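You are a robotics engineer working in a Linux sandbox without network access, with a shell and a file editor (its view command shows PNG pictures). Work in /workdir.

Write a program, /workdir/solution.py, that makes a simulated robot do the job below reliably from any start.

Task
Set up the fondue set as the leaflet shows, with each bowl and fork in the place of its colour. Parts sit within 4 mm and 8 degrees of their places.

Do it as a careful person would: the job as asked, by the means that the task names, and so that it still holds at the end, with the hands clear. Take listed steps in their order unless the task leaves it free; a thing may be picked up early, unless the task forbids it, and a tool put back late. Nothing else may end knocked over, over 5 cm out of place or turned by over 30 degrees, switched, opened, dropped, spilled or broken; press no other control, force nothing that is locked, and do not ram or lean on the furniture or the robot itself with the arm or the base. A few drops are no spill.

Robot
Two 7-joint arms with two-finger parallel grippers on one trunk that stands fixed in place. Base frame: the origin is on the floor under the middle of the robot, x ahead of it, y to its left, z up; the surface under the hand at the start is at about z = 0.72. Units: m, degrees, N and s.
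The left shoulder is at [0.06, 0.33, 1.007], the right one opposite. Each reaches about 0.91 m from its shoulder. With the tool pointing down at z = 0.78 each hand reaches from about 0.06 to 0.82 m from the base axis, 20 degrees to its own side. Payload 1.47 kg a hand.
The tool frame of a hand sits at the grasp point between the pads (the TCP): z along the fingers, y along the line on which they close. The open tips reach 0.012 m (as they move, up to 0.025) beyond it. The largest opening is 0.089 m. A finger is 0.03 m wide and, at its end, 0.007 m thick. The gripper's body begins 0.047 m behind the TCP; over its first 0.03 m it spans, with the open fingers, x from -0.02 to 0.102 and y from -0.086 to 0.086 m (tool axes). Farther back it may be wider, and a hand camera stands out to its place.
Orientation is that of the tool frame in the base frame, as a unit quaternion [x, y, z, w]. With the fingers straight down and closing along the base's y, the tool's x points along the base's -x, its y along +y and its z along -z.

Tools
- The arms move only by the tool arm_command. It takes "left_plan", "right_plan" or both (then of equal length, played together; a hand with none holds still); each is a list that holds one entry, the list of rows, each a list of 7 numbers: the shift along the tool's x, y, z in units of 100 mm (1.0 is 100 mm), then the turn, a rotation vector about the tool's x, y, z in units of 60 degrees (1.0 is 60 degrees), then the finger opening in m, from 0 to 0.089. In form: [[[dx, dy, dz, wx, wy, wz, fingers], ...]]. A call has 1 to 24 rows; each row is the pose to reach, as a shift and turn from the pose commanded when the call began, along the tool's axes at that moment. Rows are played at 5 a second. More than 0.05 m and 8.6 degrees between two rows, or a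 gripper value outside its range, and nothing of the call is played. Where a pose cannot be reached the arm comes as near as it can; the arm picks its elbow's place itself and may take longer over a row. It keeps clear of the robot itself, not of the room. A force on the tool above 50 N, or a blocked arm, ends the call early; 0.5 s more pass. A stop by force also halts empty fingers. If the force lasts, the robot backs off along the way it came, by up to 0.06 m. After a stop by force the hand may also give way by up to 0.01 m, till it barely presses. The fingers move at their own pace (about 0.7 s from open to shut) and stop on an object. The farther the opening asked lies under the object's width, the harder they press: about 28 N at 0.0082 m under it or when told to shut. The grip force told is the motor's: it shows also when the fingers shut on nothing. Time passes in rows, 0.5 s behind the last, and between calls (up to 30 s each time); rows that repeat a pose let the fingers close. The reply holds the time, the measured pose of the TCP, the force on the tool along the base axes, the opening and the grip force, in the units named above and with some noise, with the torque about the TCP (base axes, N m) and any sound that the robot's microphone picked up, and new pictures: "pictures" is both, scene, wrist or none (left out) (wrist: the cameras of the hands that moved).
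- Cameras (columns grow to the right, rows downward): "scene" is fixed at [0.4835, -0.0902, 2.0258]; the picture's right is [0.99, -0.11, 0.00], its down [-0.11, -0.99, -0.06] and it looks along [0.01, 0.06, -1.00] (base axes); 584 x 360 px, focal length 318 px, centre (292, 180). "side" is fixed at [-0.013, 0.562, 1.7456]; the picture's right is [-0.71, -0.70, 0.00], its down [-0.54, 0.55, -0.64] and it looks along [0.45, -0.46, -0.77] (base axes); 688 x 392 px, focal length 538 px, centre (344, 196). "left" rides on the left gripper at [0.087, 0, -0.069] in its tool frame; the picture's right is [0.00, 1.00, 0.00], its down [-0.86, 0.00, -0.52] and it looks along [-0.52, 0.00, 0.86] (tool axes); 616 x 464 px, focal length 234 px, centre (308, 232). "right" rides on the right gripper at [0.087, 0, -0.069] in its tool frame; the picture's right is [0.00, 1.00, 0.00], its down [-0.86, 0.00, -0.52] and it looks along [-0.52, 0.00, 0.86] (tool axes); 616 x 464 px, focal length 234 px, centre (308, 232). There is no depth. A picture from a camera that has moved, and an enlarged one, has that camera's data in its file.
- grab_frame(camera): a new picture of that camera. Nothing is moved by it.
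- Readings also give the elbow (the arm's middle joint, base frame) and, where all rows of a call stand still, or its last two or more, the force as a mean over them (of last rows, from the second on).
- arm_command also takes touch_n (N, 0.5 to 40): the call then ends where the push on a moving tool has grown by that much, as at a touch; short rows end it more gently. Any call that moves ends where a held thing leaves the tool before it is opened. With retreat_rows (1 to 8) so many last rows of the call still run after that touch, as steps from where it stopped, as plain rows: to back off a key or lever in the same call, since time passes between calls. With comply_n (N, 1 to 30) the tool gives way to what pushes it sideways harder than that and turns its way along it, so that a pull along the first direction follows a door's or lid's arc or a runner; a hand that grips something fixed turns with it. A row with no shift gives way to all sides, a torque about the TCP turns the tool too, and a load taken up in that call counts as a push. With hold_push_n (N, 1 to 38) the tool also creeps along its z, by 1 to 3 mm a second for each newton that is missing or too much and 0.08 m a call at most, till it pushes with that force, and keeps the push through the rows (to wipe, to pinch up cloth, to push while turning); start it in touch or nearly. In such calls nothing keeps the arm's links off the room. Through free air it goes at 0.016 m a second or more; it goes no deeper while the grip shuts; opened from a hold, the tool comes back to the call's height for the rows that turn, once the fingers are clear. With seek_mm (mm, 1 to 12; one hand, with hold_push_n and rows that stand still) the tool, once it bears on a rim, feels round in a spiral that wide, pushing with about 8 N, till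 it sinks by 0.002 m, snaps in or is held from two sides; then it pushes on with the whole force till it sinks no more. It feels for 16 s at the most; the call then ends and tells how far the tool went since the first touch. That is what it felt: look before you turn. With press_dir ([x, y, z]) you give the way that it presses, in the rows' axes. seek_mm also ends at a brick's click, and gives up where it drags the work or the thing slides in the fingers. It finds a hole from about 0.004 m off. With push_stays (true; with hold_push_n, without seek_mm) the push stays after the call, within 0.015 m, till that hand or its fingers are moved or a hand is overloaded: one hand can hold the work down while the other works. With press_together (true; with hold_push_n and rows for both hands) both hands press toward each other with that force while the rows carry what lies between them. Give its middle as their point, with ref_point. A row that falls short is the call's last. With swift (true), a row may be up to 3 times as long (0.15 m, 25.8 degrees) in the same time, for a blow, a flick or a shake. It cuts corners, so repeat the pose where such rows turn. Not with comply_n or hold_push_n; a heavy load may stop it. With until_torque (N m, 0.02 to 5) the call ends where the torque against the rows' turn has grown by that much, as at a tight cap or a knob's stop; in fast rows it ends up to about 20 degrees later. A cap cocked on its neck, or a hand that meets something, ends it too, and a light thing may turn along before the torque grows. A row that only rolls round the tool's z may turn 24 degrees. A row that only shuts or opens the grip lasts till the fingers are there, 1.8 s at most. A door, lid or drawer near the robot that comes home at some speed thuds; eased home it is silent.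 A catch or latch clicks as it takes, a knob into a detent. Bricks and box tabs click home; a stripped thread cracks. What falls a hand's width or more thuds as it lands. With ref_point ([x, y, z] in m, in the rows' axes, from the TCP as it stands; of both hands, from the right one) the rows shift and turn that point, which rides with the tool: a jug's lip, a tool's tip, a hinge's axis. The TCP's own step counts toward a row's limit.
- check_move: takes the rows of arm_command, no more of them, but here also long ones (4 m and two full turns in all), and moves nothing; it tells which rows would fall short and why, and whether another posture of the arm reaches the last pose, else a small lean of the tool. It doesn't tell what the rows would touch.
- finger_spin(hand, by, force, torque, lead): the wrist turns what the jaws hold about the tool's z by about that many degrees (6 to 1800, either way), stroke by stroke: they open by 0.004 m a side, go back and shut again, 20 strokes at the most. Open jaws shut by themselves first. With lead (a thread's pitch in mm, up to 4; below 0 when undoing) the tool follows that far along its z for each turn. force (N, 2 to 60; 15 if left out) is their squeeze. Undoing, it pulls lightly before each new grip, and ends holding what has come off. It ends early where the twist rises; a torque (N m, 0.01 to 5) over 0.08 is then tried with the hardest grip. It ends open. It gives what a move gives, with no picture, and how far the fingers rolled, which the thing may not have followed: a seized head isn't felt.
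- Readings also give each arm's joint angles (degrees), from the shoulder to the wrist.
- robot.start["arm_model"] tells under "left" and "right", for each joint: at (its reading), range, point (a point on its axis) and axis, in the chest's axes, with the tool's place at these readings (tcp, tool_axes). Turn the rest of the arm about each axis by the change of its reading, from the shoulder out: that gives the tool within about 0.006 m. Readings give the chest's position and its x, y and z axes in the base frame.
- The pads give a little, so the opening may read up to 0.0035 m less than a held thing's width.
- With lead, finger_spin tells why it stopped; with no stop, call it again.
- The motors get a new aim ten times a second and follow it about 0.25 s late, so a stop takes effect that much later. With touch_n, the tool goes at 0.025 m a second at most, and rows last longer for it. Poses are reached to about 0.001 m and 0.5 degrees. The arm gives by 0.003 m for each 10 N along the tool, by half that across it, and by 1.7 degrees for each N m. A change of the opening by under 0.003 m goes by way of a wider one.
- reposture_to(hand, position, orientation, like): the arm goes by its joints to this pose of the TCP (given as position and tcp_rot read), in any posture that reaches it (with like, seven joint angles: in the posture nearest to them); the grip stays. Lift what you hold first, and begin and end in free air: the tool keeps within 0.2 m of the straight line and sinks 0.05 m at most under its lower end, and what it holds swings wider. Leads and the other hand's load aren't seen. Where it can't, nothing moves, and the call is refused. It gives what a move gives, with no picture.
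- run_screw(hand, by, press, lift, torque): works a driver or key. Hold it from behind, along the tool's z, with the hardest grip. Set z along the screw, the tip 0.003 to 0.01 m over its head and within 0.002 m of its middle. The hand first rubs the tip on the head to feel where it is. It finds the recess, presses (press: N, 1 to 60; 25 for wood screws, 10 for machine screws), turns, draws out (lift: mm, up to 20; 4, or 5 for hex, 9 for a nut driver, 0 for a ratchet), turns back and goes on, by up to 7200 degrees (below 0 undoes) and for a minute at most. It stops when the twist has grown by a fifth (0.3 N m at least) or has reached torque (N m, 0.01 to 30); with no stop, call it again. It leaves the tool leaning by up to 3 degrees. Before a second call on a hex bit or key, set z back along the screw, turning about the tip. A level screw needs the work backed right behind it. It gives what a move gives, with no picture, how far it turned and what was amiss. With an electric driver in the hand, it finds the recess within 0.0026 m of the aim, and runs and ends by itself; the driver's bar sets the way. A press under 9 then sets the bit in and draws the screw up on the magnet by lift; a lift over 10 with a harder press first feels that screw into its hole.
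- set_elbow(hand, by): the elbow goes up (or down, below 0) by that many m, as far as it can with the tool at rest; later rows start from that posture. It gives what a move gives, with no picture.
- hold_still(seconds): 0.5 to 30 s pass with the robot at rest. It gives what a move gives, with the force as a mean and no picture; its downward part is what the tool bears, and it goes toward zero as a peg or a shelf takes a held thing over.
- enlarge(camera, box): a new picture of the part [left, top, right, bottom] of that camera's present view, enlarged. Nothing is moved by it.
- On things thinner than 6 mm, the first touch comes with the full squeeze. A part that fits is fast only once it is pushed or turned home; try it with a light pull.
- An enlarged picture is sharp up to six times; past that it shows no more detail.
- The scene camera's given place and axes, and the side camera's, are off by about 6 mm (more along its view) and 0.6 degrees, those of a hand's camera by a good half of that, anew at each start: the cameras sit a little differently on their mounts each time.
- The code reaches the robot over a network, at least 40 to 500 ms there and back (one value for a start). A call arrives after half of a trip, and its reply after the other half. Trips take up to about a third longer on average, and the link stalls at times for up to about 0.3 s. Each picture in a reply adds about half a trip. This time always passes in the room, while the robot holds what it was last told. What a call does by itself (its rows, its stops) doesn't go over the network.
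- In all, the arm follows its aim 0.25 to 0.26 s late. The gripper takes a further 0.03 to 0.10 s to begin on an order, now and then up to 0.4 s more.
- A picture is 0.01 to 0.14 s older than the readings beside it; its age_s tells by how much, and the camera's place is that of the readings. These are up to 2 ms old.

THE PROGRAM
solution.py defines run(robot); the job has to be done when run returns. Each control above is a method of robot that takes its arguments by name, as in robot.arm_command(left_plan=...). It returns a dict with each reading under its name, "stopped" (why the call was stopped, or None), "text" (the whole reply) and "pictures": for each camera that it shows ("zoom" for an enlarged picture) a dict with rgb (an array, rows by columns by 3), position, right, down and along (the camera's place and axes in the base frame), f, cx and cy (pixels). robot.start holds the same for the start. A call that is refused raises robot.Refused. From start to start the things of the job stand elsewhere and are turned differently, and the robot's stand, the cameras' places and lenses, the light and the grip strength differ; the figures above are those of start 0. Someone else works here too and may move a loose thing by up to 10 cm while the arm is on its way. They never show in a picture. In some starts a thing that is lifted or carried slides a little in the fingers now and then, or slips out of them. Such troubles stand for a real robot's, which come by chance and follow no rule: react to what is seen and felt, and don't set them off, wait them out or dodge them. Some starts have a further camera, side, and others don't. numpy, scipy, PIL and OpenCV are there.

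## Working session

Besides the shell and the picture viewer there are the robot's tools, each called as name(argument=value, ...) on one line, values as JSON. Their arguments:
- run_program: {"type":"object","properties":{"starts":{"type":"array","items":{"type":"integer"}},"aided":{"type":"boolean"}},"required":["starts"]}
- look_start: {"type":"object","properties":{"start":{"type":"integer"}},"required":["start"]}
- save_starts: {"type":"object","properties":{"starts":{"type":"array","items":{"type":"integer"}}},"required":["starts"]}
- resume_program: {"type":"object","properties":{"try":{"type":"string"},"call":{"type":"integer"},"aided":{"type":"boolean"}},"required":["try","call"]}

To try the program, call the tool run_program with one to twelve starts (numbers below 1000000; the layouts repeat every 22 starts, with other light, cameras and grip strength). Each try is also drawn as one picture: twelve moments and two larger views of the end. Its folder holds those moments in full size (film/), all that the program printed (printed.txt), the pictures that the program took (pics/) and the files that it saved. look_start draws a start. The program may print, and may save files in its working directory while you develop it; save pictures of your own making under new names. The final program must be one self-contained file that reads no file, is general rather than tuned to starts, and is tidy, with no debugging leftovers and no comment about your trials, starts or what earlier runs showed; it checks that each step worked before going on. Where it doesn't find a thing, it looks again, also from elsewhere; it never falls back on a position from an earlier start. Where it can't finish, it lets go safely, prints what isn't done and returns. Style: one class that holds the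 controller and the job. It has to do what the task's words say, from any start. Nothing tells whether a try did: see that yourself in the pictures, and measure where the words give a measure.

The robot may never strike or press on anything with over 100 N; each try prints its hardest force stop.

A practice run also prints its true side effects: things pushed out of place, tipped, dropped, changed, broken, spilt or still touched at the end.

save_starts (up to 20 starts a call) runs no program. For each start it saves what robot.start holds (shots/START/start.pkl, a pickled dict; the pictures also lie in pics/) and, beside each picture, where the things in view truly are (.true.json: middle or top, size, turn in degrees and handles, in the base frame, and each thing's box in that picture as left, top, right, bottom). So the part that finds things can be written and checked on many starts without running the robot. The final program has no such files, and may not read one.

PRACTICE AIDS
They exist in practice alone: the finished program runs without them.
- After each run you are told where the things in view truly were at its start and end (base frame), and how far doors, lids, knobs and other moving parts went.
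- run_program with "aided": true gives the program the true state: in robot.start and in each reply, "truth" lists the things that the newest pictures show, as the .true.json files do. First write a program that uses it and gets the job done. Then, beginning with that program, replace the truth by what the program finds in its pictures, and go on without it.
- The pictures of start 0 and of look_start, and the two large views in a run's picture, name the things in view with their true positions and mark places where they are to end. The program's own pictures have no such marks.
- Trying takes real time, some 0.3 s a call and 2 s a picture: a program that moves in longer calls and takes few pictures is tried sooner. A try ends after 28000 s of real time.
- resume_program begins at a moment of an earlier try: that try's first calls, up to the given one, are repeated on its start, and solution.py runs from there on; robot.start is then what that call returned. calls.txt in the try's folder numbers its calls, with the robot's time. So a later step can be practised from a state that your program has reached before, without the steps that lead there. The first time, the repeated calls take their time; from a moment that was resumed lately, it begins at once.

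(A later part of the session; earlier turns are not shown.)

```bash
cd /workdir && cat src/a_head.py src/b_shapes.py src/c_arm.py
```

```text
"""Sets up the fondue set as its leaflet shows.

Every thing is known by its shape. The hand cameras find the things by fitting their outlines to the
edges in the pictures; grasps and paths are planned against those shapes. Each part is measured again
before it is gripped, while it is held and after it is let go.

Poses are 4 x 4 matrices in the base frame. Shapes are written in mm, all else is in m and degrees.
"""
import functools
import itertools
from types import SimpleNamespace as Record

import cv2
import numpy as np
from scipy.optimize import least_squares
from scipy.spatial import Delaunay
from scipy.spatial.transform import Rotation

MM = 0.001
TABLE = 0.72
UP = np.array([0.0, 0.0, 1.0])
HANDS = ('right', 'left')
WIDEST = 0.089


# ---------------------------------------------------------------- poses

def pose(at=(0, 0, 0), axes='z', angles=0.0):
    """The pose at a point, turned by Euler angles."""
    result = np.eye(4)
    result[:3, :3] = Rotation.from_euler(axes, angles, degrees=True).as_matrix()
    result[:3, 3] = at
    return result


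def nudge(change):
    """The pose made of a shift and a rotation vector in radians."""
    result = np.eye(4)
    result[:3, :3] = cv2.Rodrigues(np.array(change[3:], float))[0]
    result[:3, 3] = change[:3]
    return result


def shifted(place, by):
    result = np.array(place)
    result[..., :3, 3] += by
    return result


def apply(place, points):
    return points @ place[:3, :3].T + place[:3, 3]


def unapply(place, points):
    return (points - place[:3, 3]) @ place[:3, :3]


def between(first, second):
    """The second pose in the axes of the first."""
    return np.linalg.inv(first) @ second


def length(vectors):
    return np.sqrt(np.einsum('...i,...i', vectors, vectors))


def unit(vectors):
    return vectors / np.maximum(length(vectors), 1e-12)[..., None]


def angle(first, second):
    return np.degrees(np.arccos(np.clip(np.einsum('...i,...i', unit(first), unit(second)), -1, 1)))


def turn_of(place):
    return np.degrees(Rotation.from_matrix(place[:3, :3]).as_rotvec())


def heading(vectors):
    return np.degrees(np.arctan2(vectors[..., 1], vectors[..., 0]))


def wrapped(degrees, period=360):
    return (degrees + period / 2) % period - period / 2


def tool_pose(coordinates):
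    """Tool poses from x, y, z, the heading of the camera's side, the fingers' lean to that side and their roll."""
    coordinates = np.asarray(coordinates, float)
    result = np.zeros(coordinates.shape[:-1] + (4, 4))
    turn = Rotation.from_euler('ZYX', coordinates[..., 3:] * [1, -1, 1], degrees=True)
    result[..., :3, :3] = turn.as_matrix() * [1, -1, -1]
    result[..., :3, 3] = coordinates[..., :3]
    result[..., 3, 3] = 1
    return result


def coordinates_of(tool):
    return np.r_[tool[:3, 3], Rotation.from_matrix(tool[:3, :3] * [1, -1, -1]).as_euler('ZYX', degrees=True) * [1, -1, 1]]


def glide(start, end, step=0.03):
    """Poses on the straight way from one pose to another, without the first."""
    turn = np.radians(turn_of(between(start, end)))
    shift = end[:3, 3] - start[:3, 3]
    count = int(max(1, np.ceil(length(shift) / step), np.ceil(np.degrees(length(turn)) / 7)))
    return [shifted(start @ nudge(np.r_[0, 0, 0, turn * part]), shift * part)
            for part in np.arange(1, count + 1) / count]


# ---------------------------------------------------------------- solids

def block(low, high, corner=0, place=np.eye(4)):
    """A box between two corners; its upright edges are rounded by corner."""
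    low, high = np.minimum(low, high) * MM, np.maximum(low, high) * MM
    half = (high - low) / 2
    return Record(place=place @ pose((low + high) / 2), half=half, reach=length(half), corner=corner * MM, profile=None)


def turned(profile, place=np.eye(4)):
    """A solid of revolution about z from its (radius, height) outline, which runs outward from below."""
    profile = np.array(profile, float) * MM
    middle = (profile[:, 1].min() + profile[:, 1].max()) / 2
    profile[:, 1] -= middle
    half = profile.max(axis=0)[[0, 0, 1]]
    cell, border = 0.2 * MM, 30 * MM
    corner = np.array([-half[0] - border, -half[2] - border])
    columns, rows = np.ceil(-2 * corner / cell).astype(int)
    inside = np.zeros((rows, columns), np.uint8)
    for side in (1, -1):
        cv2.fillPoly(inside, [np.round((profile * [side, 1] - corner) / cell).astype(np.int32)], 1)
    field = cv2.distanceTransform(1 - inside, cv2.DIST_L2, 5) - cv2.distanceTransform(inside, cv2.DIST_L2, 5)
    return Record(place=place @ pose((0, 0, middle)), half=half, reach=np.hypot(half[0], half[2]), profile=profile,
                  field=(field + 1) * cell, cell=cell, origin=corner)


def rod(radius, height, place=np.eye(4)):
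    return turned([(0, 0), (radius, 0), (radius, height), (0, height)], place)


def distance_to(solid, points):
    """Signed distances of points, given in the solid's own axes."""
    if solid.profile is None:
        beyond = np.abs(points) - solid.half
        return length(np.maximum(beyond, 0)) + np.minimum(beyond.max(axis=-1), 0)
    cells = (np.stack([np.hypot(points[..., 0], points[..., 1]), points[..., 2]], -1) - solid.origin) / solid.cell
    within = np.clip(cells, 0, np.array(solid.field.shape[::-1]) - 1)
    index = (within + 0.5).astype(int)
    return solid.field[index[..., 1], index[..., 0]] + length(cells - within) * solid.cell


def hides(solid, points, eye, margin):
    """Which of the points the solid, grown by the margin, hides from the eye; all in the solid's own axes."""
    rays = eye - points
    with np.errstate(divide='ignore', invalid='ignore'):
        low, high = (-solid.half - margin - points) / rays, (solid.half + margin - points) / rays
    enter = np.maximum(np.fmin(low, high).max(axis=1), 0)
    leave = np.minimum(np.fmax(low, high).min(axis=1), 1)
    hit = enter < leave
    if solid.profile is not None and hit.any():
        steps = np.linspace(enter[hit], leave[hit], 40, axis=1)
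        hit[hit] = (distance_to(solid, points[hit, None] + steps[..., None] * rays[hit, None]) < margin).any(axis=1)
    return hit


def circle(radius, centre, spacing):
    """Points of a level circle with their tangents."""
    turns = np.linspace(0, 2 * np.pi, max(12, int(2 * np.pi * radius / spacing)), endpoint=False)
    outward = np.c_[np.cos(turns), np.sin(turns), 0 * turns]
    return outward * radius + centre, np.cross(UP, outward)


def line(start, end, spacing):
    """Points of a line with their tangents."""
    count = int(round(length(end - start) / spacing))
    parts = (np.arange(count) + 0.5) / max(count, 1)
    return start + parts[:, None] * (end - start), np.tile(unit(end - start), (count, 1))


def edges_of(solid, eye, spacing):
    """The creases and contours of a solid as seen from the eye, as pieces of points and tangents."""
    if solid.profile is None:
        for axis, first, second in itertools.product(range(2 if solid.corner else 3), (-1, 1), (-1, 1)):
            along = np.eye(3)[axis] * (solid.half[axis] - solid.corner)
            middle = np.roll([0, first, second], axis) * solid.half
            yield line(middle - along, middle + along, spacing)
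        return
    corners = solid.profile
    sides = np.roll(corners, -1, axis=0) - corners
    normals = unit(sides[:, ::-1] * [1, -1])
    for (radius, height), side, normal, earlier in zip(corners, sides, normals, np.roll(normals, 1, axis=0)):
        if radius > 0:
            points, tangents = circle(radius, UP * height, spacing)
            facing = [np.einsum('ij,ij->i', np.c_[points[:, :2] / radius * n[0], np.full(len(points), n[1])],
                                eye - points) > 0 for n in (earlier, normal)]
            convex = earlier[0] * normal[1] - earlier[1] * normal[0] > 0
            shown = (facing[0] != facing[1]) & convex | facing[0] & facing[1] & (angle(earlier, normal) > 70)
            yield points[shown], tangents[shown]
        if normal[0] > 0.1:
            cosine = (radius - normal[1] * (eye[2] - height) / normal[0]) / max(np.hypot(*eye[:2]), 1e-9)
            for turn in np.arccos(cosine) * np.array([-1, 1]) + np.arctan2(eye[1], eye[0]) if abs(cosine) < 1 else ():
                plane = np.array([[np.cos(turn), np.sin(turn), 0], UP])
                yield line(np.array([radius, height]) @ plane, (np.array([radius, height]) + side) @ plane, spacing)


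def skin_of(solid, spacing):
    """Points spread over the surface of a solid, in the axes of the thing that it belongs to."""
    if solid.profile is None:
        ticks = [np.linspace(-half, half, int(np.ceil(2 * half / spacing)) + 1) for half in solid.half]
        points = np.stack(np.meshgrid(*ticks), -1).reshape(-1, 3)
        return apply(solid.place, points[np.isclose(np.abs(points), solid.half).any(axis=1)])
    rings = [corner for start, end in zip(solid.profile[:-1], solid.profile[1:])
             for corner in np.linspace(start, end, int(np.ceil(length(end - start) / spacing)), endpoint=False)]
    return apply(solid.place, np.vstack([circle(radius, UP * height, spacing)[0] for radius, height in rings if radius]))


def shape(*solids, holes=(), lines=(), painted=0.5):
    """A thing's shape: its solids, its holes' rims as (x, y, z, radius), lines on it, and its coloured share."""
    skin = np.vstack([skin_of(solid, min(0.012, max(0.005, solid.reach / 8))) for solid in solids])
    middle = (skin.min(axis=0) + skin.max(axis=0)) / 2
    return Record(solids=solids, holes=np.reshape(holes, (-1, 4)) * MM, lines=np.reshape(lines, (-1, 2, 3)) * MM,
                  painted=painted, skin=skin, middle=middle, reach=length(skin - middle).max(),
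                  thickness=np.median(np.ptp(skin, axis=0)))

# ---------------------------------------------------------------- the set

PLACE_COLOURS = ('red', 'yellow', 'green', 'blue')
LEG_HOLES = [(47 * np.cos(turn), 47 * np.sin(turn)) for turn in np.radians([90, 210, 330])]
BOWL_RECESSES = [(-112, -42), (-112, 42), (112, 42), (112, -42)]
RAIL_HOLES = [(-72, 105), (-24, 105), (24, 105), (72, 105)]
RACK_LEGS = [(-105, -75), (-50, -75), (5, -75)]
RACK_FORKS = [(120, -75), (120, -25), (120, 25), (120, 75)]
SHEET = pose(axes='y', angles=30)
PANELS = ([((0, -203, z), (0, 203, z)) for z in (8, 96, 185, 273)]
          + [((0, y, 96), (0, y, 273)) for y in (-203, -101.5, 0, 101.5, 203)])

SHAPES = {
    'board': shape(block((-150, -85, 0), (150, 125, 24), 20), block((-110, 93, 104), (110, 117, 118), 5),
                   *(rod(5, 80, pose((x * MM, 0.105, 0.024))) for x in (-100, 100)),
                   holes=[(0, 0, 24, 23.75)] + [(*at, 24, 6.7) for at in LEG_HOLES]
                   + [(*at, 24, 21.5) for at in BOWL_RECESSES] + [(*at, 118, 4.55) for at in RAIL_HOLES]),
    'rack': shape(block((-135, -110, 0), (145, 110, 8)), block((-125, -89, 8), (25, -61, 26), 3),
                  block((108, -99, 99), (132, 99, 112), 2),
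                  *(block((108, side * 91, 8), (132, side * 99, 99)) for side in (-1, 1))),
    'tray': shape(block((-140, -130, 0), (140, 130, 8)),
                  *(block((16, y - 3, 8), (127, y + 3, 20)) for y in (89.5, 34)),
                  *(block((31, y - 3, 8), (112, y + 3, 16)) for y in (-36, -96))),
    'leaflet': shape(block((0, -212, 0), (1, 212, 305), place=SHEET), lines=apply(SHEET, np.array(PANELS))),
    'cup': shape(turned([(0, 0), (21.5, 0), (22.5, 1), (22.5, 24), (19.8, 24), (19.8, 16), (0, 16)])),
    'tea light': shape(turned([(0, 0), (18, 0), (19, 1), (19, 16), (0, 16)])),
    'leg': shape(turned([(0, 0), (5, 0), (6, 1), (6, 69), (4, 69), (4, 75), (3, 76), (0, 76)])),
    'ring': shape(turned([(36, 0), (59, 0), (59, 8), (36, 8), (36, 0)]), holes=[(*at, 8, 5) for at in LEG_HOLES]),
    'bowl': shape(turned([(0, 0), (19, 0), (20, 1), (20, 12), (27.3, 22), (27.3, 42), (24, 42), (24, 23), (16.5, 15),
                          (0, 15)]), holes=[(0, 0, 15, 16.5)], painted=0.4),
    'fork': shape(turned([(0, 24), (2, 24), (2, 70), (3, 70), (4.2, 72), (4.2, 86), (6.5, 86), (6.5, 154),
                          (4.5, 156), (0, 156)]), block((-3.3, -0.7, 0), (3.3, 0.7, 24)), painted=0.3),
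    'pot': shape(turned([(0, 0), (33, 0), (34, 1), (34, 6), (39, 6), (46, 11), (55, 30), (55, 60), (51, 60), (51, 30),
                         (43, 14), (0, 14)]),
                 turned([(0, 55), (8, 55), (8, 95), (9.5, 115), (7, 118), (0, 118)], pose((0, 0, 0.041), 'x', 90)),
                 holes=[(0, 0, 14, 43)], painted=0.08),
    'lid': shape(turned([(0, 0), (49.5, 0), (50.5, 1), (50.5, 8), (56, 8), (56, 12), (35, 17), (8, 19), (8, 23),
                         (13, 27), (13, 39), (10, 42), (0, 42)]), painted=0.4),
}


# The leaflet's steps in order: each part, its colour and its seat. A seat is the thing that carries the part
# and where the part's foot sits in it; the board's y points to its rail.
STEPS = ([('cup', 'grey', 'board', (0, 0, 12)), ('tea light', 'grey', 'cup', (0, 0, 16))]
         + [('leg', 'grey', 'board', (*at, 12)) for at in LEG_HOLES] + [('ring', 'grey', 'board', (0, 0, 82))]
         + [('bowl', colour, 'board', (*at, 12)) for colour, at in zip(PLACE_COLOURS, BOWL_RECESSES)][::-1]
         + [('fork', colour, 'board', (*at, 32)) for colour, at in zip(PLACE_COLOURS, RAIL_HOLES)][::-1]
         + [('pot', 'red', 'ring', (0, 0, 2)), ('lid', 'red', 'pot', (0, 0, 52))])
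RACK_SEATS = {'leg': [(*at, 10) for at in RACK_LEGS], 'fork': [(*at, 26) for at in RACK_FORKS]}


def grip(width, low, high, radius=0, cost=0.0):
    """A way to hold a part: across its axis, or on its wall at a radius, with the pads between two heights."""
    return Record(width=width * MM, low=low * MM, high=high * MM, radius=radius * MM, cost=cost)


def kind(depth, period, *grips):
    """How deep a part sinks into its seat, after which turn it looks the same (0 if round), and its grips."""
    return Record(depth=depth * MM, period=period, grips=grips)


KINDS = {
    'cup': kind(12, 0, grip(45, 13.5, 24)),
    'tea light': kind(8, 0, grip(38, 8.5, 16)),
    'leg': kind(12, 0, grip(12, 40, 69)),
    'ring': kind(6, 120, grip(26, -5, 8, 45.5), grip(26, 1, 8, 45.5, cost=0.7)),
    'bowl': kind(12, 0, grip(54, 23, 42), grip(9, 28, 42, 22.3, cost=1.5)),
    'fork': kind(86, 180, grip(13, 120, 154)),
    'pot': kind(6, 360, grip(6, 36, 60, 51.7)),
    'lid': kind(8, 0, grip(26, 23, 39)),
}

# ---------------------------------------------------------------- the robot's build

UPPER_ARM, FOREARM, WRIST = (0.0525, 0.293), (0.0775, 0.3425), (0.076, 0.247)
PAD_WIDTH = 0.033
PALM = (block((-24, -53, -47), (31, 53, -85)), block((-34, -51, -85), (37, 51, -152)),
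        block((-57, -17, -83), (-30, 17, -118)), rod(40, 150, pose((0, 0, -0.30))))
CAMERA_MOUNT = (block((-13, -13, -13), (13, 13, 13), place=pose((0.094, 0, -0.083), 'y', -31)),
                block((-36, -4, -4), (36, 4, 4), place=pose((0.064, 0, -0.104), 'y', -33)))
PALM_SKIN = np.vstack([skin_of(solid, 0.012) for solid in PALM + CAMERA_MOUNT])


def fingertip(opening):
    """How far the fingertips reach beyond the TCP."""
    return 0.012 - 0.042 + np.sqrt(0.055 ** 2 - (0.0355 - (WIDEST - opening) / 2) ** 2)


@functools.lru_cache(maxsize=None)
def fingers(opening_mm):
    """The solids and the skin of both fingers with their links, in the tool's axes."""
    face, tip, knuckle = opening_mm / 2, fingertip(opening_mm * MM) / MM, 55 + 0.38 * opening_mm
    solids = []
    for side in (-1, 1):
        solids += [block((-16.5, side * face, tip), (16.5, side * (face + 7), tip - 41)),
                   block((-9, side * (face + 7), tip - 8), (9, side * (face + 14), tip - 41)),
                   block((-16, side * (face + 2), tip - 41), (16, side * (face + 20), -47)),
                   block((-8, side * (face + 20), tip - 46), (8, side * (face + 34), -60)),
                   block((-8, side * (face + 20), tip - 56), (8, side * knuckle, -85))]
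    return solids, np.vstack([skin_of(solid, 0.008) for solid in solids])


def arm_posture(shoulder, tools):
    """The joint angles, wrist, elbow and stretch of an arm that reaches the tool poses with its elbow on top."""
    upper, fore = np.hypot(*UPPER_ARM), np.hypot(*FOREARM)
    along, flange = tools[:, :3, 2], tools[:, :3, 3] - WRIST[1] * tools[:, :3, 2] - shoulder
    forearm = unit((tools[:, :3, 3] - shoulder) * [1, 1, 0])
    for _ in range(6):
        wrist = flange + WRIST[0] * np.cross(unit(np.cross(forearm, along)), along)
        stretch = length(wrist)
        bend = np.arccos(np.clip((stretch ** 2 - upper ** 2 - fore ** 2) / (2 * upper * fore), -1, 1))
        swing = np.arctan2(wrist[:, 1], wrist[:, 0])
        rise = (np.arctan2(np.hypot(wrist[:, 0], wrist[:, 1]), wrist[:, 2])
                - np.arctan2(fore * np.sin(bend), upper + fore * np.cos(bend)))
        slope = rise + bend + np.arctan2(*FOREARM)
        forearm = np.c_[np.cos(swing) * np.sin(slope), np.sin(swing) * np.sin(slope), np.cos(slope)]
    hand = Rotation.from_euler('ZY', np.c_[swing, slope]).as_matrix().transpose(0, 2, 1) @ tools[:, :3, :3] * [-1, -1, 1]
    lift = rise - np.arctan2(*UPPER_ARM)
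    joints = np.degrees(np.c_[swing, lift, 0 * swing, slope - lift, np.arctan2(hand[:, 1, 2], hand[:, 0, 2]),
                              np.arccos(np.clip(hand[:, 2, 2], -1, 1)), np.arctan2(hand[:, 2, 1], -hand[:, 2, 0])])
    if shoulder[1] > 0:
        joints[:, ::2] *= -1
    elbow = upper * np.c_[np.cos(swing) * np.sin(rise), np.sin(swing) * np.sin(rise), np.cos(rise)]
    return Record(joints=joints, wrist=wrist + shoulder, elbow=elbow + shoulder, stretch=stretch)


def strain(posture, spare=0.0):
    """How near postures are to the arm's limits: 0 when at ease, infinite beyond them."""
    joints = np.abs(posture.joints)
    near = np.maximum(0, [(posture.stretch - 0.59) / 0.052, (joints[:, 3] - 155) / 17, (joints[:, 4] - 50) / 50,
                          (35 - joints[:, 5]) / 22, (joints[:, 5] - 130) / 30, (joints[:, 6] - 110) / 45])
    return np.where(near.max(axis=0) > 1 + spare, np.inf, (near ** 2).sum(axis=0))
```

```bash
cd /workdir && cat src/d_sight.py
```

```text
# ---------------------------------------------------------------- seeing

# Hue range (degrees) and least saturation of each colour.
COLOURS = {'red': (-25, 9, 0.38), 'yellow': (38, 65, 0.45), 'green': (85, 175, 0.25), 'blue': (200, 245, 0.38)}
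# How far a fit may shift (m) and turn (radians) a thing from where it was expected, about the base axes.
FLAT = np.array([0.03, 0.03, 1e-5, 1e-5, 1e-5, 0.2])
LOOSE = np.array([0.03, 0.03, 0.004, 0.12, 0.12, 0.3])
SEATED = np.array([0.001, 0.001, 0.0005, 0.015, 0.015, 0.01])
# The same for a held part, about its pads, and for a camera on its mount.
HELD = np.array([0.002, 0.0007, 0.004, 0.02, 0.08, 0.03])
MOUNT_PLAY = np.array([0.004, 0.004, 0.008, 0.007, 0.007, 0.007])


def make_view(picture, hand, body):
    """A picture prepared for fitting. The body is the hand that took it, as a thing that hides others."""
    rgb = np.float32(picture['rgb'])
    smooth = cv2.GaussianBlur(rgb, (0, 0), 1.0)
    hue, saturation, _ = cv2.split(cv2.cvtColor(smooth, cv2.COLOR_RGB2HSV))
    paints = {name: ((hue - low) % 360 < high - low) & (saturation > least)
              for name, (low, high, least) in COLOURS.items()}
    paints['grey'] = (saturation < 0.22) | (np.abs(hue - 230) < 45) & (saturation < 0.5)
    camera = camera_pose(picture)
    return Record(hand=hand, body=body, given=camera, camera=camera, f=picture['f'], size=np.array(rgb.shape[1::-1]),
                  centre=np.array([picture['cx'], picture['cy']]) - 0.5, paints=paints,
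                  slopes=[cv2.Sobel(smooth, -1, across, 1 - across, scale=1 / 8) for across in (1, 0)],
                  light=cv2.blur(rgb.mean(axis=2), (7, 7)) + 25)


def camera_pose(picture):
    result = shifted(np.eye(4), picture['position'])
    result[:3, :3] = Rotation.from_matrix(np.transpose([picture[key] for key in ('right', 'down', 'along')])).as_matrix()
    return result


def project(view, points):
    local = unapply(view.camera, points)
    return local[..., :2] / np.maximum(local[..., 2:], 0.01) * view.f + view.centre


def within(view, pixels, border=3):
    return ((pixels > border) & (pixels < view.size - 1 - border)).all(axis=-1)


def sample(image, pixels, method=cv2.INTER_LINEAR):
    return cv2.remap(image, np.float32(pixels), None, method, borderMode=cv2.BORDER_REPLICATE)


def unhidden(points, eye, thing, others):
    """Which points of a thing are hidden from the eye neither by itself nor by the others."""
    shown = np.ones(len(points), bool)
    middle = apply(thing.pose, thing.shape.middle)
    for other in [thing] + [other for other in others if other is not thing]:
        for solid in other.shape.solids:
            place = other.pose @ solid.place
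            along = np.clip((place[:3, 3] - middle) @ unit(eye - middle), 0, length(eye - middle))
            if length(middle + along * unit(eye - middle) - place[:3, 3]) < solid.reach + thing.shape.reach:
                shown[shown] = ~hides(solid, unapply(place, points[shown]), unapply(place, eye),
                                      -0.5 * MM if other is thing else 1.5 * MM)
    return shown


def outline(thing, eye, spacing, others=()):
    """The points of a thing's edges that show from the eye, with their tangents."""
    pieces = [(thing.pose, circle(hole[3], hole[:3], spacing / 2)) for hole in thing.shape.holes]
    pieces += [(thing.pose, line(*ends, spacing)) for ends in thing.shape.lines]
    for solid in thing.shape.solids:
        place = thing.pose @ solid.place
        pieces += [(place, piece) for piece in edges_of(solid, unapply(place, eye), spacing)]
    points = np.vstack([apply(place, piece[0]) for place, piece in pieces])
    tangents = np.vstack([piece[1] @ place[:3, :3].T for place, piece in pieces])
    shown = unhidden(points, eye, thing, others)
    return points[shown], tangents[shown]


def surface(thing, eye, others=()):
    """Some points of a thing's surface that show from the eye."""
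    points = apply(thing.pose, thing.shape.skin[::len(thing.shape.skin) // 150 + 1])
    return points[unhidden(points, eye, thing, others)]


def normals_of(view, points, tangents):
    return unit(project(view, points + 0.1 * MM * tangents) - project(view, points))[:, ::-1] * [1, -1]


def edge_matches(view, thing, others, reach):
    """For each point of a thing's outline: the picture's edges across it, and how it moves with the thing."""
    eye = view.camera[:3, 3]
    grain = length(apply(thing.pose, thing.shape.middle) - eye) / view.f
    points, tangents = outline(thing, eye, max(2 * grain, thing.shape.reach / 35), [view.body, *others])
    pixels = project(view, points)
    shown = within(view, pixels)
    if shown.sum() < 12:
        return None
    points, pixels, normals = points[shown], pixels[shown], normals_of(view, points[shown], tangents[shown])
    steps = np.arange(-int(reach / grain) - 3, int(reach / grain) + 4)
    probes = pixels[:, None] + steps[:, None] * normals[:, None]
    across, down = (sample(slope, probes) for slope in view.slopes)
    cosine, sine = normals.T[:, :, None, None]
    right_way, wrong_way = length(across * cosine + down * sine), length(across * sine - down * cosine)
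    before, here, after = right_way[:, :-2], right_way[:, 1:-1], right_way[:, 2:]
    contrast = (np.maximum(right_way - 1.5 * wrong_way, 0) / sample(view.light, probes))[:, 1:-1] ** 2
    local = unapply(view.camera, points)
    sideways = np.c_[normals, -np.einsum('ij,ij->i', normals, local[:, :2]) / local[:, 2]]
    size = local[:, 2:] / view.f
    return Record(points=points, normals=sideways @ view.camera[:3, :3].T, grain=size,
                  offsets=(steps[1:-1] + (before - after) / np.minimum(2 * (before - 2 * here + after), -1e-6)) * size,
                  strengths=((here >= before) & (here > after)) * contrast / (contrast + 0.035 ** 2))


def levers(match, frame):
    """How far a shift and turn about the frame's axes moves each point across its edge."""
    normals = match.normals @ frame[:3, :3]
    return np.c_[normals, np.cross(unapply(frame, match.points), normals)]


def fit(thing, views, others, play, reach=0.008, frame=None, first_change=np.zeros(6), mounts=None):
    """Moves a thing onto its edges in the views, within its play about the frame's axes.

    Given the corrections of the hands' camera mounts, it improves them too."""
    frame = pose(apply(thing.pose, thing.shape.middle)) if frame is None else frame
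    start = between(frame, thing.pose)
    stiffness = 1 / np.r_[play, np.tile(MOUNT_PLAY if mounts else 1e-6 * MOUNT_PLAY, 2)] ** 2
    total = np.r_[first_change, np.zeros(12)]
    thing.pose = frame @ nudge(first_change) @ start
    first_mounts = dict(mounts or {})
    for width in (reach, reach / 2.5, 1.2 * MM):
        matches = {index: match for index, view in enumerate(views) if (match := edge_matches(view, thing, others, width))}
        for index, match in matches.items():
            match.levers = np.zeros((len(match.points), 18))
            match.levers[:, :6] = levers(match, shifted(frame, frame[:3, :3] @ total[:3]))
            first = 6 + 6 * HANDS.index(views[index].hand)
            match.levers[:, first:first + 6] = -levers(match, views[index].camera)
        change = np.zeros(18)
        for spread in np.geomspace(width / 2, width / 6, 6):
            normal, pull = np.diag(stiffness), -stiffness * total
            for index, match in matches.items():
                misses = match.offsets - (match.levers @ change)[:, None]
                likely = match.strengths * np.exp(-0.5 * (misses / np.maximum(spread, 0.7 * match.grain)) ** 2)
                weights = likely / (likely.sum(axis=1, keepdims=True) + 0.1) / (0.4 * MM + 1.5 * match.grain) ** 2
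                normal += match.levers.T @ (match.levers * weights.sum(axis=1, keepdims=True))
                pull += match.levers.T @ (weights * match.offsets).sum(axis=1)
            change = np.linalg.solve(normal, pull)
        total += change
        thing.pose = frame @ nudge(total[:6]) @ start
        for view in views if mounts else ():
            first = 6 + 6 * HANDS.index(view.hand)
            mounts[view.hand] = first_mounts[view.hand] @ nudge(total[first:first + 6])
            view.camera = view.given @ mounts[view.hand]


def paint_share(thing, views, others):
    """How well the views show the thing's colour where it is thought to be, from 0 to 1."""
    if not thing.colour:
        return 1.0
    hits = []
    for view in views:
        pixels = project(view, surface(thing, view.camera[:3, 3], [view.body, *others]))
        columns, rows = np.round(pixels[within(view, pixels)]).astype(int).T
        hits += list(view.paints[thing.colour][rows, columns])
    return min(1.0, np.mean(hits) / thing.shape.painted) if hits else 0.0


def edge_maps(view, tolerance):
    """For eight directions, how strong an edge of that direction lies within the tolerance of each pixel."""
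    across, down = view.slopes
    kernel = cv2.getStructuringElement(cv2.MORPH_ELLIPSE, (2 * tolerance + 1,) * 2)
    slopes = [length(across * np.float32(np.cos(turn)) + down * np.float32(np.sin(turn))) for turn in np.arange(8) * np.pi / 8]
    contrasts = [(np.maximum(slopes[index] - 2 * slopes[index - 4], 0) / view.light) ** 2 for index in range(8)]
    return np.array([cv2.dilate(contrast / (contrast + 0.05 ** 2), kernel) for contrast in contrasts])


def likely_poses(thing, view, stances, centre, radius):
    """The poses that explain a view best, of stances shifted to all points within the radius of the centre."""
    eye, step = view.camera[:3, 3], max(2.5 * MM, thing.shape.thickness / 20)
    scale = view.f / length(centre - eye)
    maps = edge_maps(view, int(np.ceil(0.5 * step * scale)))
    paint = np.float32(view.paints[thing.colour] if thing.colour else np.ones_like(view.light))
    promising = cv2.blur(paint, (int(max(0.03, 1.3 * thing.shape.thickness) * scale),) * 2) > 0.15 * thing.shape.painted
    count = min(15, int(radius / step) + 1)
    ticks, side = np.arange(-count, count + 1) * step, (2 * count + 1) * step
    shifts = np.stack(np.meshgrid(ticks, ticks, [0]), -1).reshape(-1, 3)
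    tiles = np.arange(-round(radius / side), round(radius / side) + 1) * side
    found = []
    for tile in np.stack(np.meshgrid(tiles + centre[0], tiles + centre[1], [0]), -1).reshape(-1, 3):
        spots = shifts[(lookup(view, promising[None], 0, tile + apply(stances[0], thing.shape.middle)[None], shifts) > 0)
                       & (length((tile + shifts - centre)[:, :2]) <= radius + step)]
        for stance in stances if len(spots) else ():
            trial = Record(shape=thing.shape, pose=shifted(stance, tile))
            points, tangents = outline(trial, eye, max(step, thing.shape.reach / 12))
            directions = np.round(heading(normals_of(view, points, tangents)) / 22.5).astype(int) % 8
            scores = lookup(view, maps, directions, points, spots)
            if thing.colour:
                scores *= np.minimum(1, lookup(view, paint[None], 0, surface(trial, eye), spots) / thing.shape.painted)
            for _ in range(2):
                best = np.argmax(scores)
                found.append((scores[best], shifted(trial.pose, spots[best])))
                scores[length(spots - spots[best]) < 4 * step] = 0
    return sorted(found, key=lambda entry: -entry[0])


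def lookup(view, maps, layers, points, shifts):
    """The mean of the maps under the points, for each shift of them."""
    local = np.float32(unapply(view.camera, points)) + np.float32(shifts @ view.camera[:3, :3])[:, None]
    scale = np.float32(view.f) / np.maximum(local[..., 2], np.float32(0.01))
    columns, rows = ((local[..., axis] * scale + np.float32(view.centre[axis] + 0.5)).astype(np.int32) for axis in (0, 1))
    inside = (columns >= 0) & (columns < view.size[0]) & (rows >= 0) & (rows < view.size[1])
    return (maps[layers, rows * inside, columns * inside] * inside).sum(axis=1) / max(len(points), 1)


def certainty(thing, views, others):
    """How well a thing's pose explains the views, from 0 to 1."""
    on_edge = [strength for view in views if (match := edge_matches(view, thing, others, 1.2 * MM))
               for strength in (match.strengths * (np.abs(match.offsets) < 0.4 * MM + match.grain)).max(axis=1)]
    return sum(on_edge) / (len(on_edge) + 8) * paint_share(thing, views, others)


def showing(thing, views):
    return [view for view in views if within(view, project(view, apply(thing.pose, thing.shape.skin))).mean() > 0.3]


def refine(thing, views, others, play, reach=0.008, frame=None):
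    """Fits a thing from where it is expected and from leaning poses around that. Tells how sure the best fit is."""
    expected, best = thing.pose, (-1.0, thing.pose)
    frame = pose(apply(expected, thing.shape.middle)) if frame is None else frame
    starts = [np.zeros(6)] + [side * 1.5 * play * np.eye(6)[axis] for axis in (3, 4) for side in (1, -1) if play[axis] > 0.05]
    for start in starts:
        thing.pose = expected
        fit(thing, views, others, play, reach, frame, start)
        change = between(frame, thing.pose) @ between(expected, frame)
        surprise = ((np.r_[change[:3, 3], np.radians(turn_of(change))] / play) ** 2).sum()
        sure = certainty(thing, views, others) * np.exp(-0.01 * min(surprise, 30))
        if sure > best[0]:
            best = sure, thing.pose
    thing.pose = best[1]
    return best[0]


def locate(thing, views, others, stances, centre, radius, play):
    """Searches the views for a thing and leaves it where it fits best. Tells how sure that is."""
    found = sorted((entry for view in views for entry in likely_poses(thing, view, stances, centre, radius)[:12]),
                   key=lambda entry: -entry[0])
    best, tried = (0.0, None), []
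    for score, place in found:
        thing.pose, marks = place, apply(place, thing.shape.skin[::40])
        if len(tried) == 6 or score < 0.7 * best[0]:
            break
        if not crowded(thing, others) and all(length(marks - old).max() > 0.2 * thing.shape.thickness for old in tried):
            tried.append(marks)
            sure = refine(thing, showing(thing, views), others, play, max(0.008, thing.shape.thickness / 12))
            if sure > best[0] and not crowded(thing, others):
                best = sure, thing.pose
    thing.pose = best[1]
    return best[0]


def crowded(thing, others):
    """Whether a thing would share its room with one of the other loose things."""
    middle = apply(thing.pose, thing.shape.middle)
    return any(length(apply(other.pose, other.shape.middle) - middle) < 0.3 * (thing.shape.thickness + other.shape.thickness)
               for other in others if other is not thing and other.kind in KINDS and thing.kind in KINDS)
```

```bash
cd /workdir && cat src/e_plan.py
```

```text
# ---------------------------------------------------------------- planning

ROOM = 0.014    # how much wider than a part the fingers open around it
HOVER = 0.025   # how high over its seat a part is measured before it is set in
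BALL = unit(np.array([way for way in itertools.product((-1, 0, 1), repeat=3) if any(way)], float))


def grasps_of(part):
    """The ways to hold a part as it lies: the tool's pose in the part's axes, the pads' middle, width and cost."""
    grasps = []
    up = part.pose[2, :3]
    floor = apply(part.pose, part.shape.skin)[:, 2].min() + 1.5 * MM
    for option, lean in itertools.product(KINDS[part.kind].grips, range(-70, 71, 10)):
        tip = fingertip(option.width)
        pad = np.stack(np.meshgrid(np.linspace(-0.5, 0.5, 34) * PAD_WIDTH, 0, tip - np.arange(31) * MM), -1).reshape(-1, 3)
        leaned = apply(tool_pose([0, 0, 0, 0, lean, 0]), pad)
        rise = option.low - leaned[:, 2].min()
        touching = (leaned[:, 2] + rise < option.high) & (leaned[:, 2] + rise > 0)
        hidden = 38 < lean < 65 and part.shape.thickness < 0.02
        for side in (1, -1) if option.radius else (0,):
            upright = tool_pose([-leaned[touching, 0].mean(), side * option.radius, rise, 0, lean, 0])
            for swing in heading(up) + np.arange(0, 360, 10):
                place = pose(angles=swing) @ upright
                if abs(up @ place[:3, 1]) < 0.4 and up @ place[:3, 2] < -0.3:
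                    sunk = floor - apply(part.pose @ place, pad[::31])[:, 2].min() if abs(up[2]) < 0.7 else 0
                    grasps.append(Record(place=shifted(place, up * max(sunk, 0)), width=option.width,
                                         contact=pad[touching].mean(axis=0),
                                         cost=option.cost + 0.7 * hidden + (lean / 60) ** 2 + 8 * (up @ place[:3, 1]) ** 2))
    return grasps


def way_in(tool):
    """The most nearly upward direction in which open fingers come off what is between them."""
    return unit(UP - tool[2, 1] * tool[:3, 1])


def arm_skin(shoulder, tools, opening, load=np.zeros((0, 3))):
    """Points on the hand, wrist and forearm, and on the load, for each of the tool's poses."""
    skin = np.vstack([fingers(round(opening / MM))[1], PALM_SKIN, load])
    posture = arm_posture(shoulder, tools)
    joints = [posture.wrist + part * (posture.elbow - posture.wrist) for part in (0, 0.25, 0.5)]
    joints.append(tools[:, :3, 3] - WRIST[1] * tools[:, :3, 2])
    return np.concatenate([skin @ tools[:, :3, :3].transpose(0, 2, 1) + tools[:, None, :3, 3]]
                          + [joint[:, None] + 0.06 * BALL for joint in joints], axis=1)


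def free_room(points, things, limit):
    """The least distance from the points to the table and the things, up to the limit."""
    columns = np.ascontiguousarray(points.reshape(-1, 3).T)
    low, high = columns.min(axis=1), columns.max(axis=1)
    limit = min(limit, low[2] - TABLE)
    for thing, solid in ((thing, solid) for thing in things for solid in thing.shape.solids):
        place = thing.pose @ solid.place
        centre, half = place[:3, 3], np.abs(place[:3, :3]) @ solid.half + max(limit, 0)
        if (centre - half < high).all() and (centre + half > low).all():
            near = columns
            for axis in (2, 0, 1):
                near = near.compress(np.abs(near[axis] - centre[axis]) < half[axis], axis=1)
            limit = distance_to(solid, unapply(place, near.T)).min(initial=limit)
    return limit


def crowding(shoulder, tool, opening, things):
    """The cost of coming down on a part with the tool, by how close the hand comes to the things."""
    heights = np.array([0, 0.012, 0.025, 0.045, 0.07, 0.1])
    points = arm_skin(shoulder, shifted(np.tile(tool, (6, 1, 1)), heights[:, None] * way_in(tool)), opening)
    tips = points[0, :len(fingers(round(opening / MM))[1])]
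    tips[:, 2] = np.maximum(tips[:, 2], tips[:, 2].min() + 7 * MM)
    tight = free_room(tips, things, 0.006)
    wide = free_room(points[:, len(tips):], things, 0.015) if tight > 0.002 else 0
    tight = free_room(points[1:, :len(tips)], things, tight) if wide > 0.003 else 0
    return ((0.006 - tight) / 0.003) ** 2 + ((0.015 - wide) / 0.009) ** 2 if tight > 0.002 else np.inf


def effort(shoulder, tools, rise):
    """The strain of working at each of the tool's poses and at a height above it."""
    costs = [strain(arm_posture(shoulder, shifted(tools, UP * height))) for height in (-0.005, rise)]
    return np.maximum(*costs) + 0.6 * (1 + tools[:, 2, 2])


def best_move(part, goals, shoulders, things, spoilt, limit=np.inf, held=None):
    """The cheapest hand, grasp and goal by which the part goes to one of the goals in a single move.

    The first of the shoulders' hands is preferred, and tool poses that went wrong earlier are avoided."""
    grasps = [held] if held else grasps_of(part)
    places = np.array([grasp.place for grasp in grasps]).reshape(-1, 4, 4)
    rise = KINDS[part.kind].depth + 2 * HOVER
    others = [thing for thing in things if thing is not part]
    best, known = None, {}

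    def surcharge(hand, tool, width, obstacles):
        key = hand, width, len(obstacles), (np.round(tool * 500) + 0.0).tobytes()
        if key not in known:
            known[key] = crowding(shoulders[hand], tool, width + ROOM, obstacles) + sum(
                3 for earlier in spoilt if length(earlier[:3, 3] - tool[:3, 3]) < 0.02
                and length(turn_of(between(earlier, tool))) < 25)
        return known[key]

    for rank, (hand, shoulder) in enumerate(shoulders.items() if grasps else ()):
        picks = part.pose @ places
        puts = np.array([goal.pose for goal in goals])[:, None] @ places
        costs = ((0 if held else effort(shoulder, picks, rise)) + [grasp.cost for grasp in grasps] + [[goal.cost] for goal in goals]
                 + effort(shoulder, puts.reshape(-1, 4, 4), rise).reshape(len(goals), -1)
                 + angle(picks[:, :3, 0], puts[..., :3, 0]) / 400 + 0.3 * rank)
        for goal, index in zip(*np.unravel_index(np.argsort(costs, axis=None), costs.shape)):
            cost, width = costs[goal, index], grasps[index].width
            if cost >= 0.85 * limit - 0.05:
                break
            cost += 0 if held else surcharge(hand, picks[index], width, others + [part])
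            if cost < limit:
                cost += surcharge(hand, puts[goal, index], width, others)
            if cost < limit:
                best, limit = Record(hand=hand, grasp=grasps[index], goal=goals[goal], cost=cost), cost
    return best


def path_through(shoulder, corners, step):
    """Tool poses along corners given as coordinates whose swing is counted from the arm's own direction."""
    pieces = [np.linspace(start, end, 1 + int(max(1, np.ceil(length((end - start)[:3]) / step),
                                                  np.ceil((length((end - start)[3:]) + 200 * length((end - start)[:2]))
                                                          / (200 * step)))))[1:]
              for start, end in zip(corners[:-1], corners[1:])]
    coordinates = np.vstack(pieces)
    coordinates[:, 3] += heading(coordinates[:, :3] - shoulder)
    return tool_pose(coordinates)


def clear_path(shoulder, start, end, opening, load, things, step):
    """A short and low way between two poses of the tool on which the arm and its load touch nothing."""
    ends = np.array([coordinates_of(start), coordinates_of(end)])
    ends[:, 3] = wrapped(ends[:, 3] - heading(ends[:, :3] - shoulder))
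    inward = np.c_[unit((shoulder - ends[:, :3]) * [1, 1, 0]), np.zeros((2, 3))]
    routes = [ends]
    for height, pull, drawn in itertools.product(np.arange(0.78, 1.13, 0.025), (0, 0.04, 0.1), (0, 0.1, 0.2)):
        tops = ends + pull * inward
        tops[:, 2] = np.maximum(ends[:, 2], height)
        middle = tops.mean(axis=0) + drawn * inward.mean(axis=0)
        for bend in (0, 0.5):
            middle[4] += bend * (15 - middle[4])
            routes.append(np.array([ends[0], tops[0], middle, tops[1], ends[1]]))
    routes.sort(key=lambda route: length(np.diff(route[:, :3], axis=0)).sum() + np.abs(np.diff(route[:, 4])).sum() / 900)
    at_ends = free_room(arm_skin(shoulder, np.array([start, end]), opening, load), things, 0.02)
    for margin, spare in ((0.012, 0.0), (0.006, 0.0), (0.003, 0.15)):
        for route in routes:
            tools = path_through(shoulder, route, 0.02)
            if (np.isfinite(strain(arm_posture(shoulder, tools), spare)).all() and free_room(
                    arm_skin(shoulder, tools, opening, load), things, margin) >= min(margin, at_ends - 2 * MM)):
                return path_through(shoulder, route, step)
    return None


def stances_of(thing, fallen):
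    """The ways in which a thing can stand on the table, or lie there after a fall."""
    period = KINDS[thing.kind].period if thing.kind in KINDS else 360
    if not fallen:
        turns = np.arange(0, period or 1, np.degrees(0.14 * thing.shape.thickness / thing.shape.reach))
        height = {'ring': 0.016}.get(thing.kind, 0.004 * (thing.kind in KINDS))
        return [pose((0, 0, TABLE + height), 'z', turn) for turn in turns]
    return []


def misplacement(part, place):
    """How far (m) and by how many degrees a part is from a pose."""
    change, period = between(place, part.pose), KINDS[part.kind].period
    spin = abs(wrapped(heading(change[:3, 0]), period)) if period else 0
    return length(apply(change, part.shape.middle) - part.shape.middle), max(angle(change[:3, 2], UP), spin)
```

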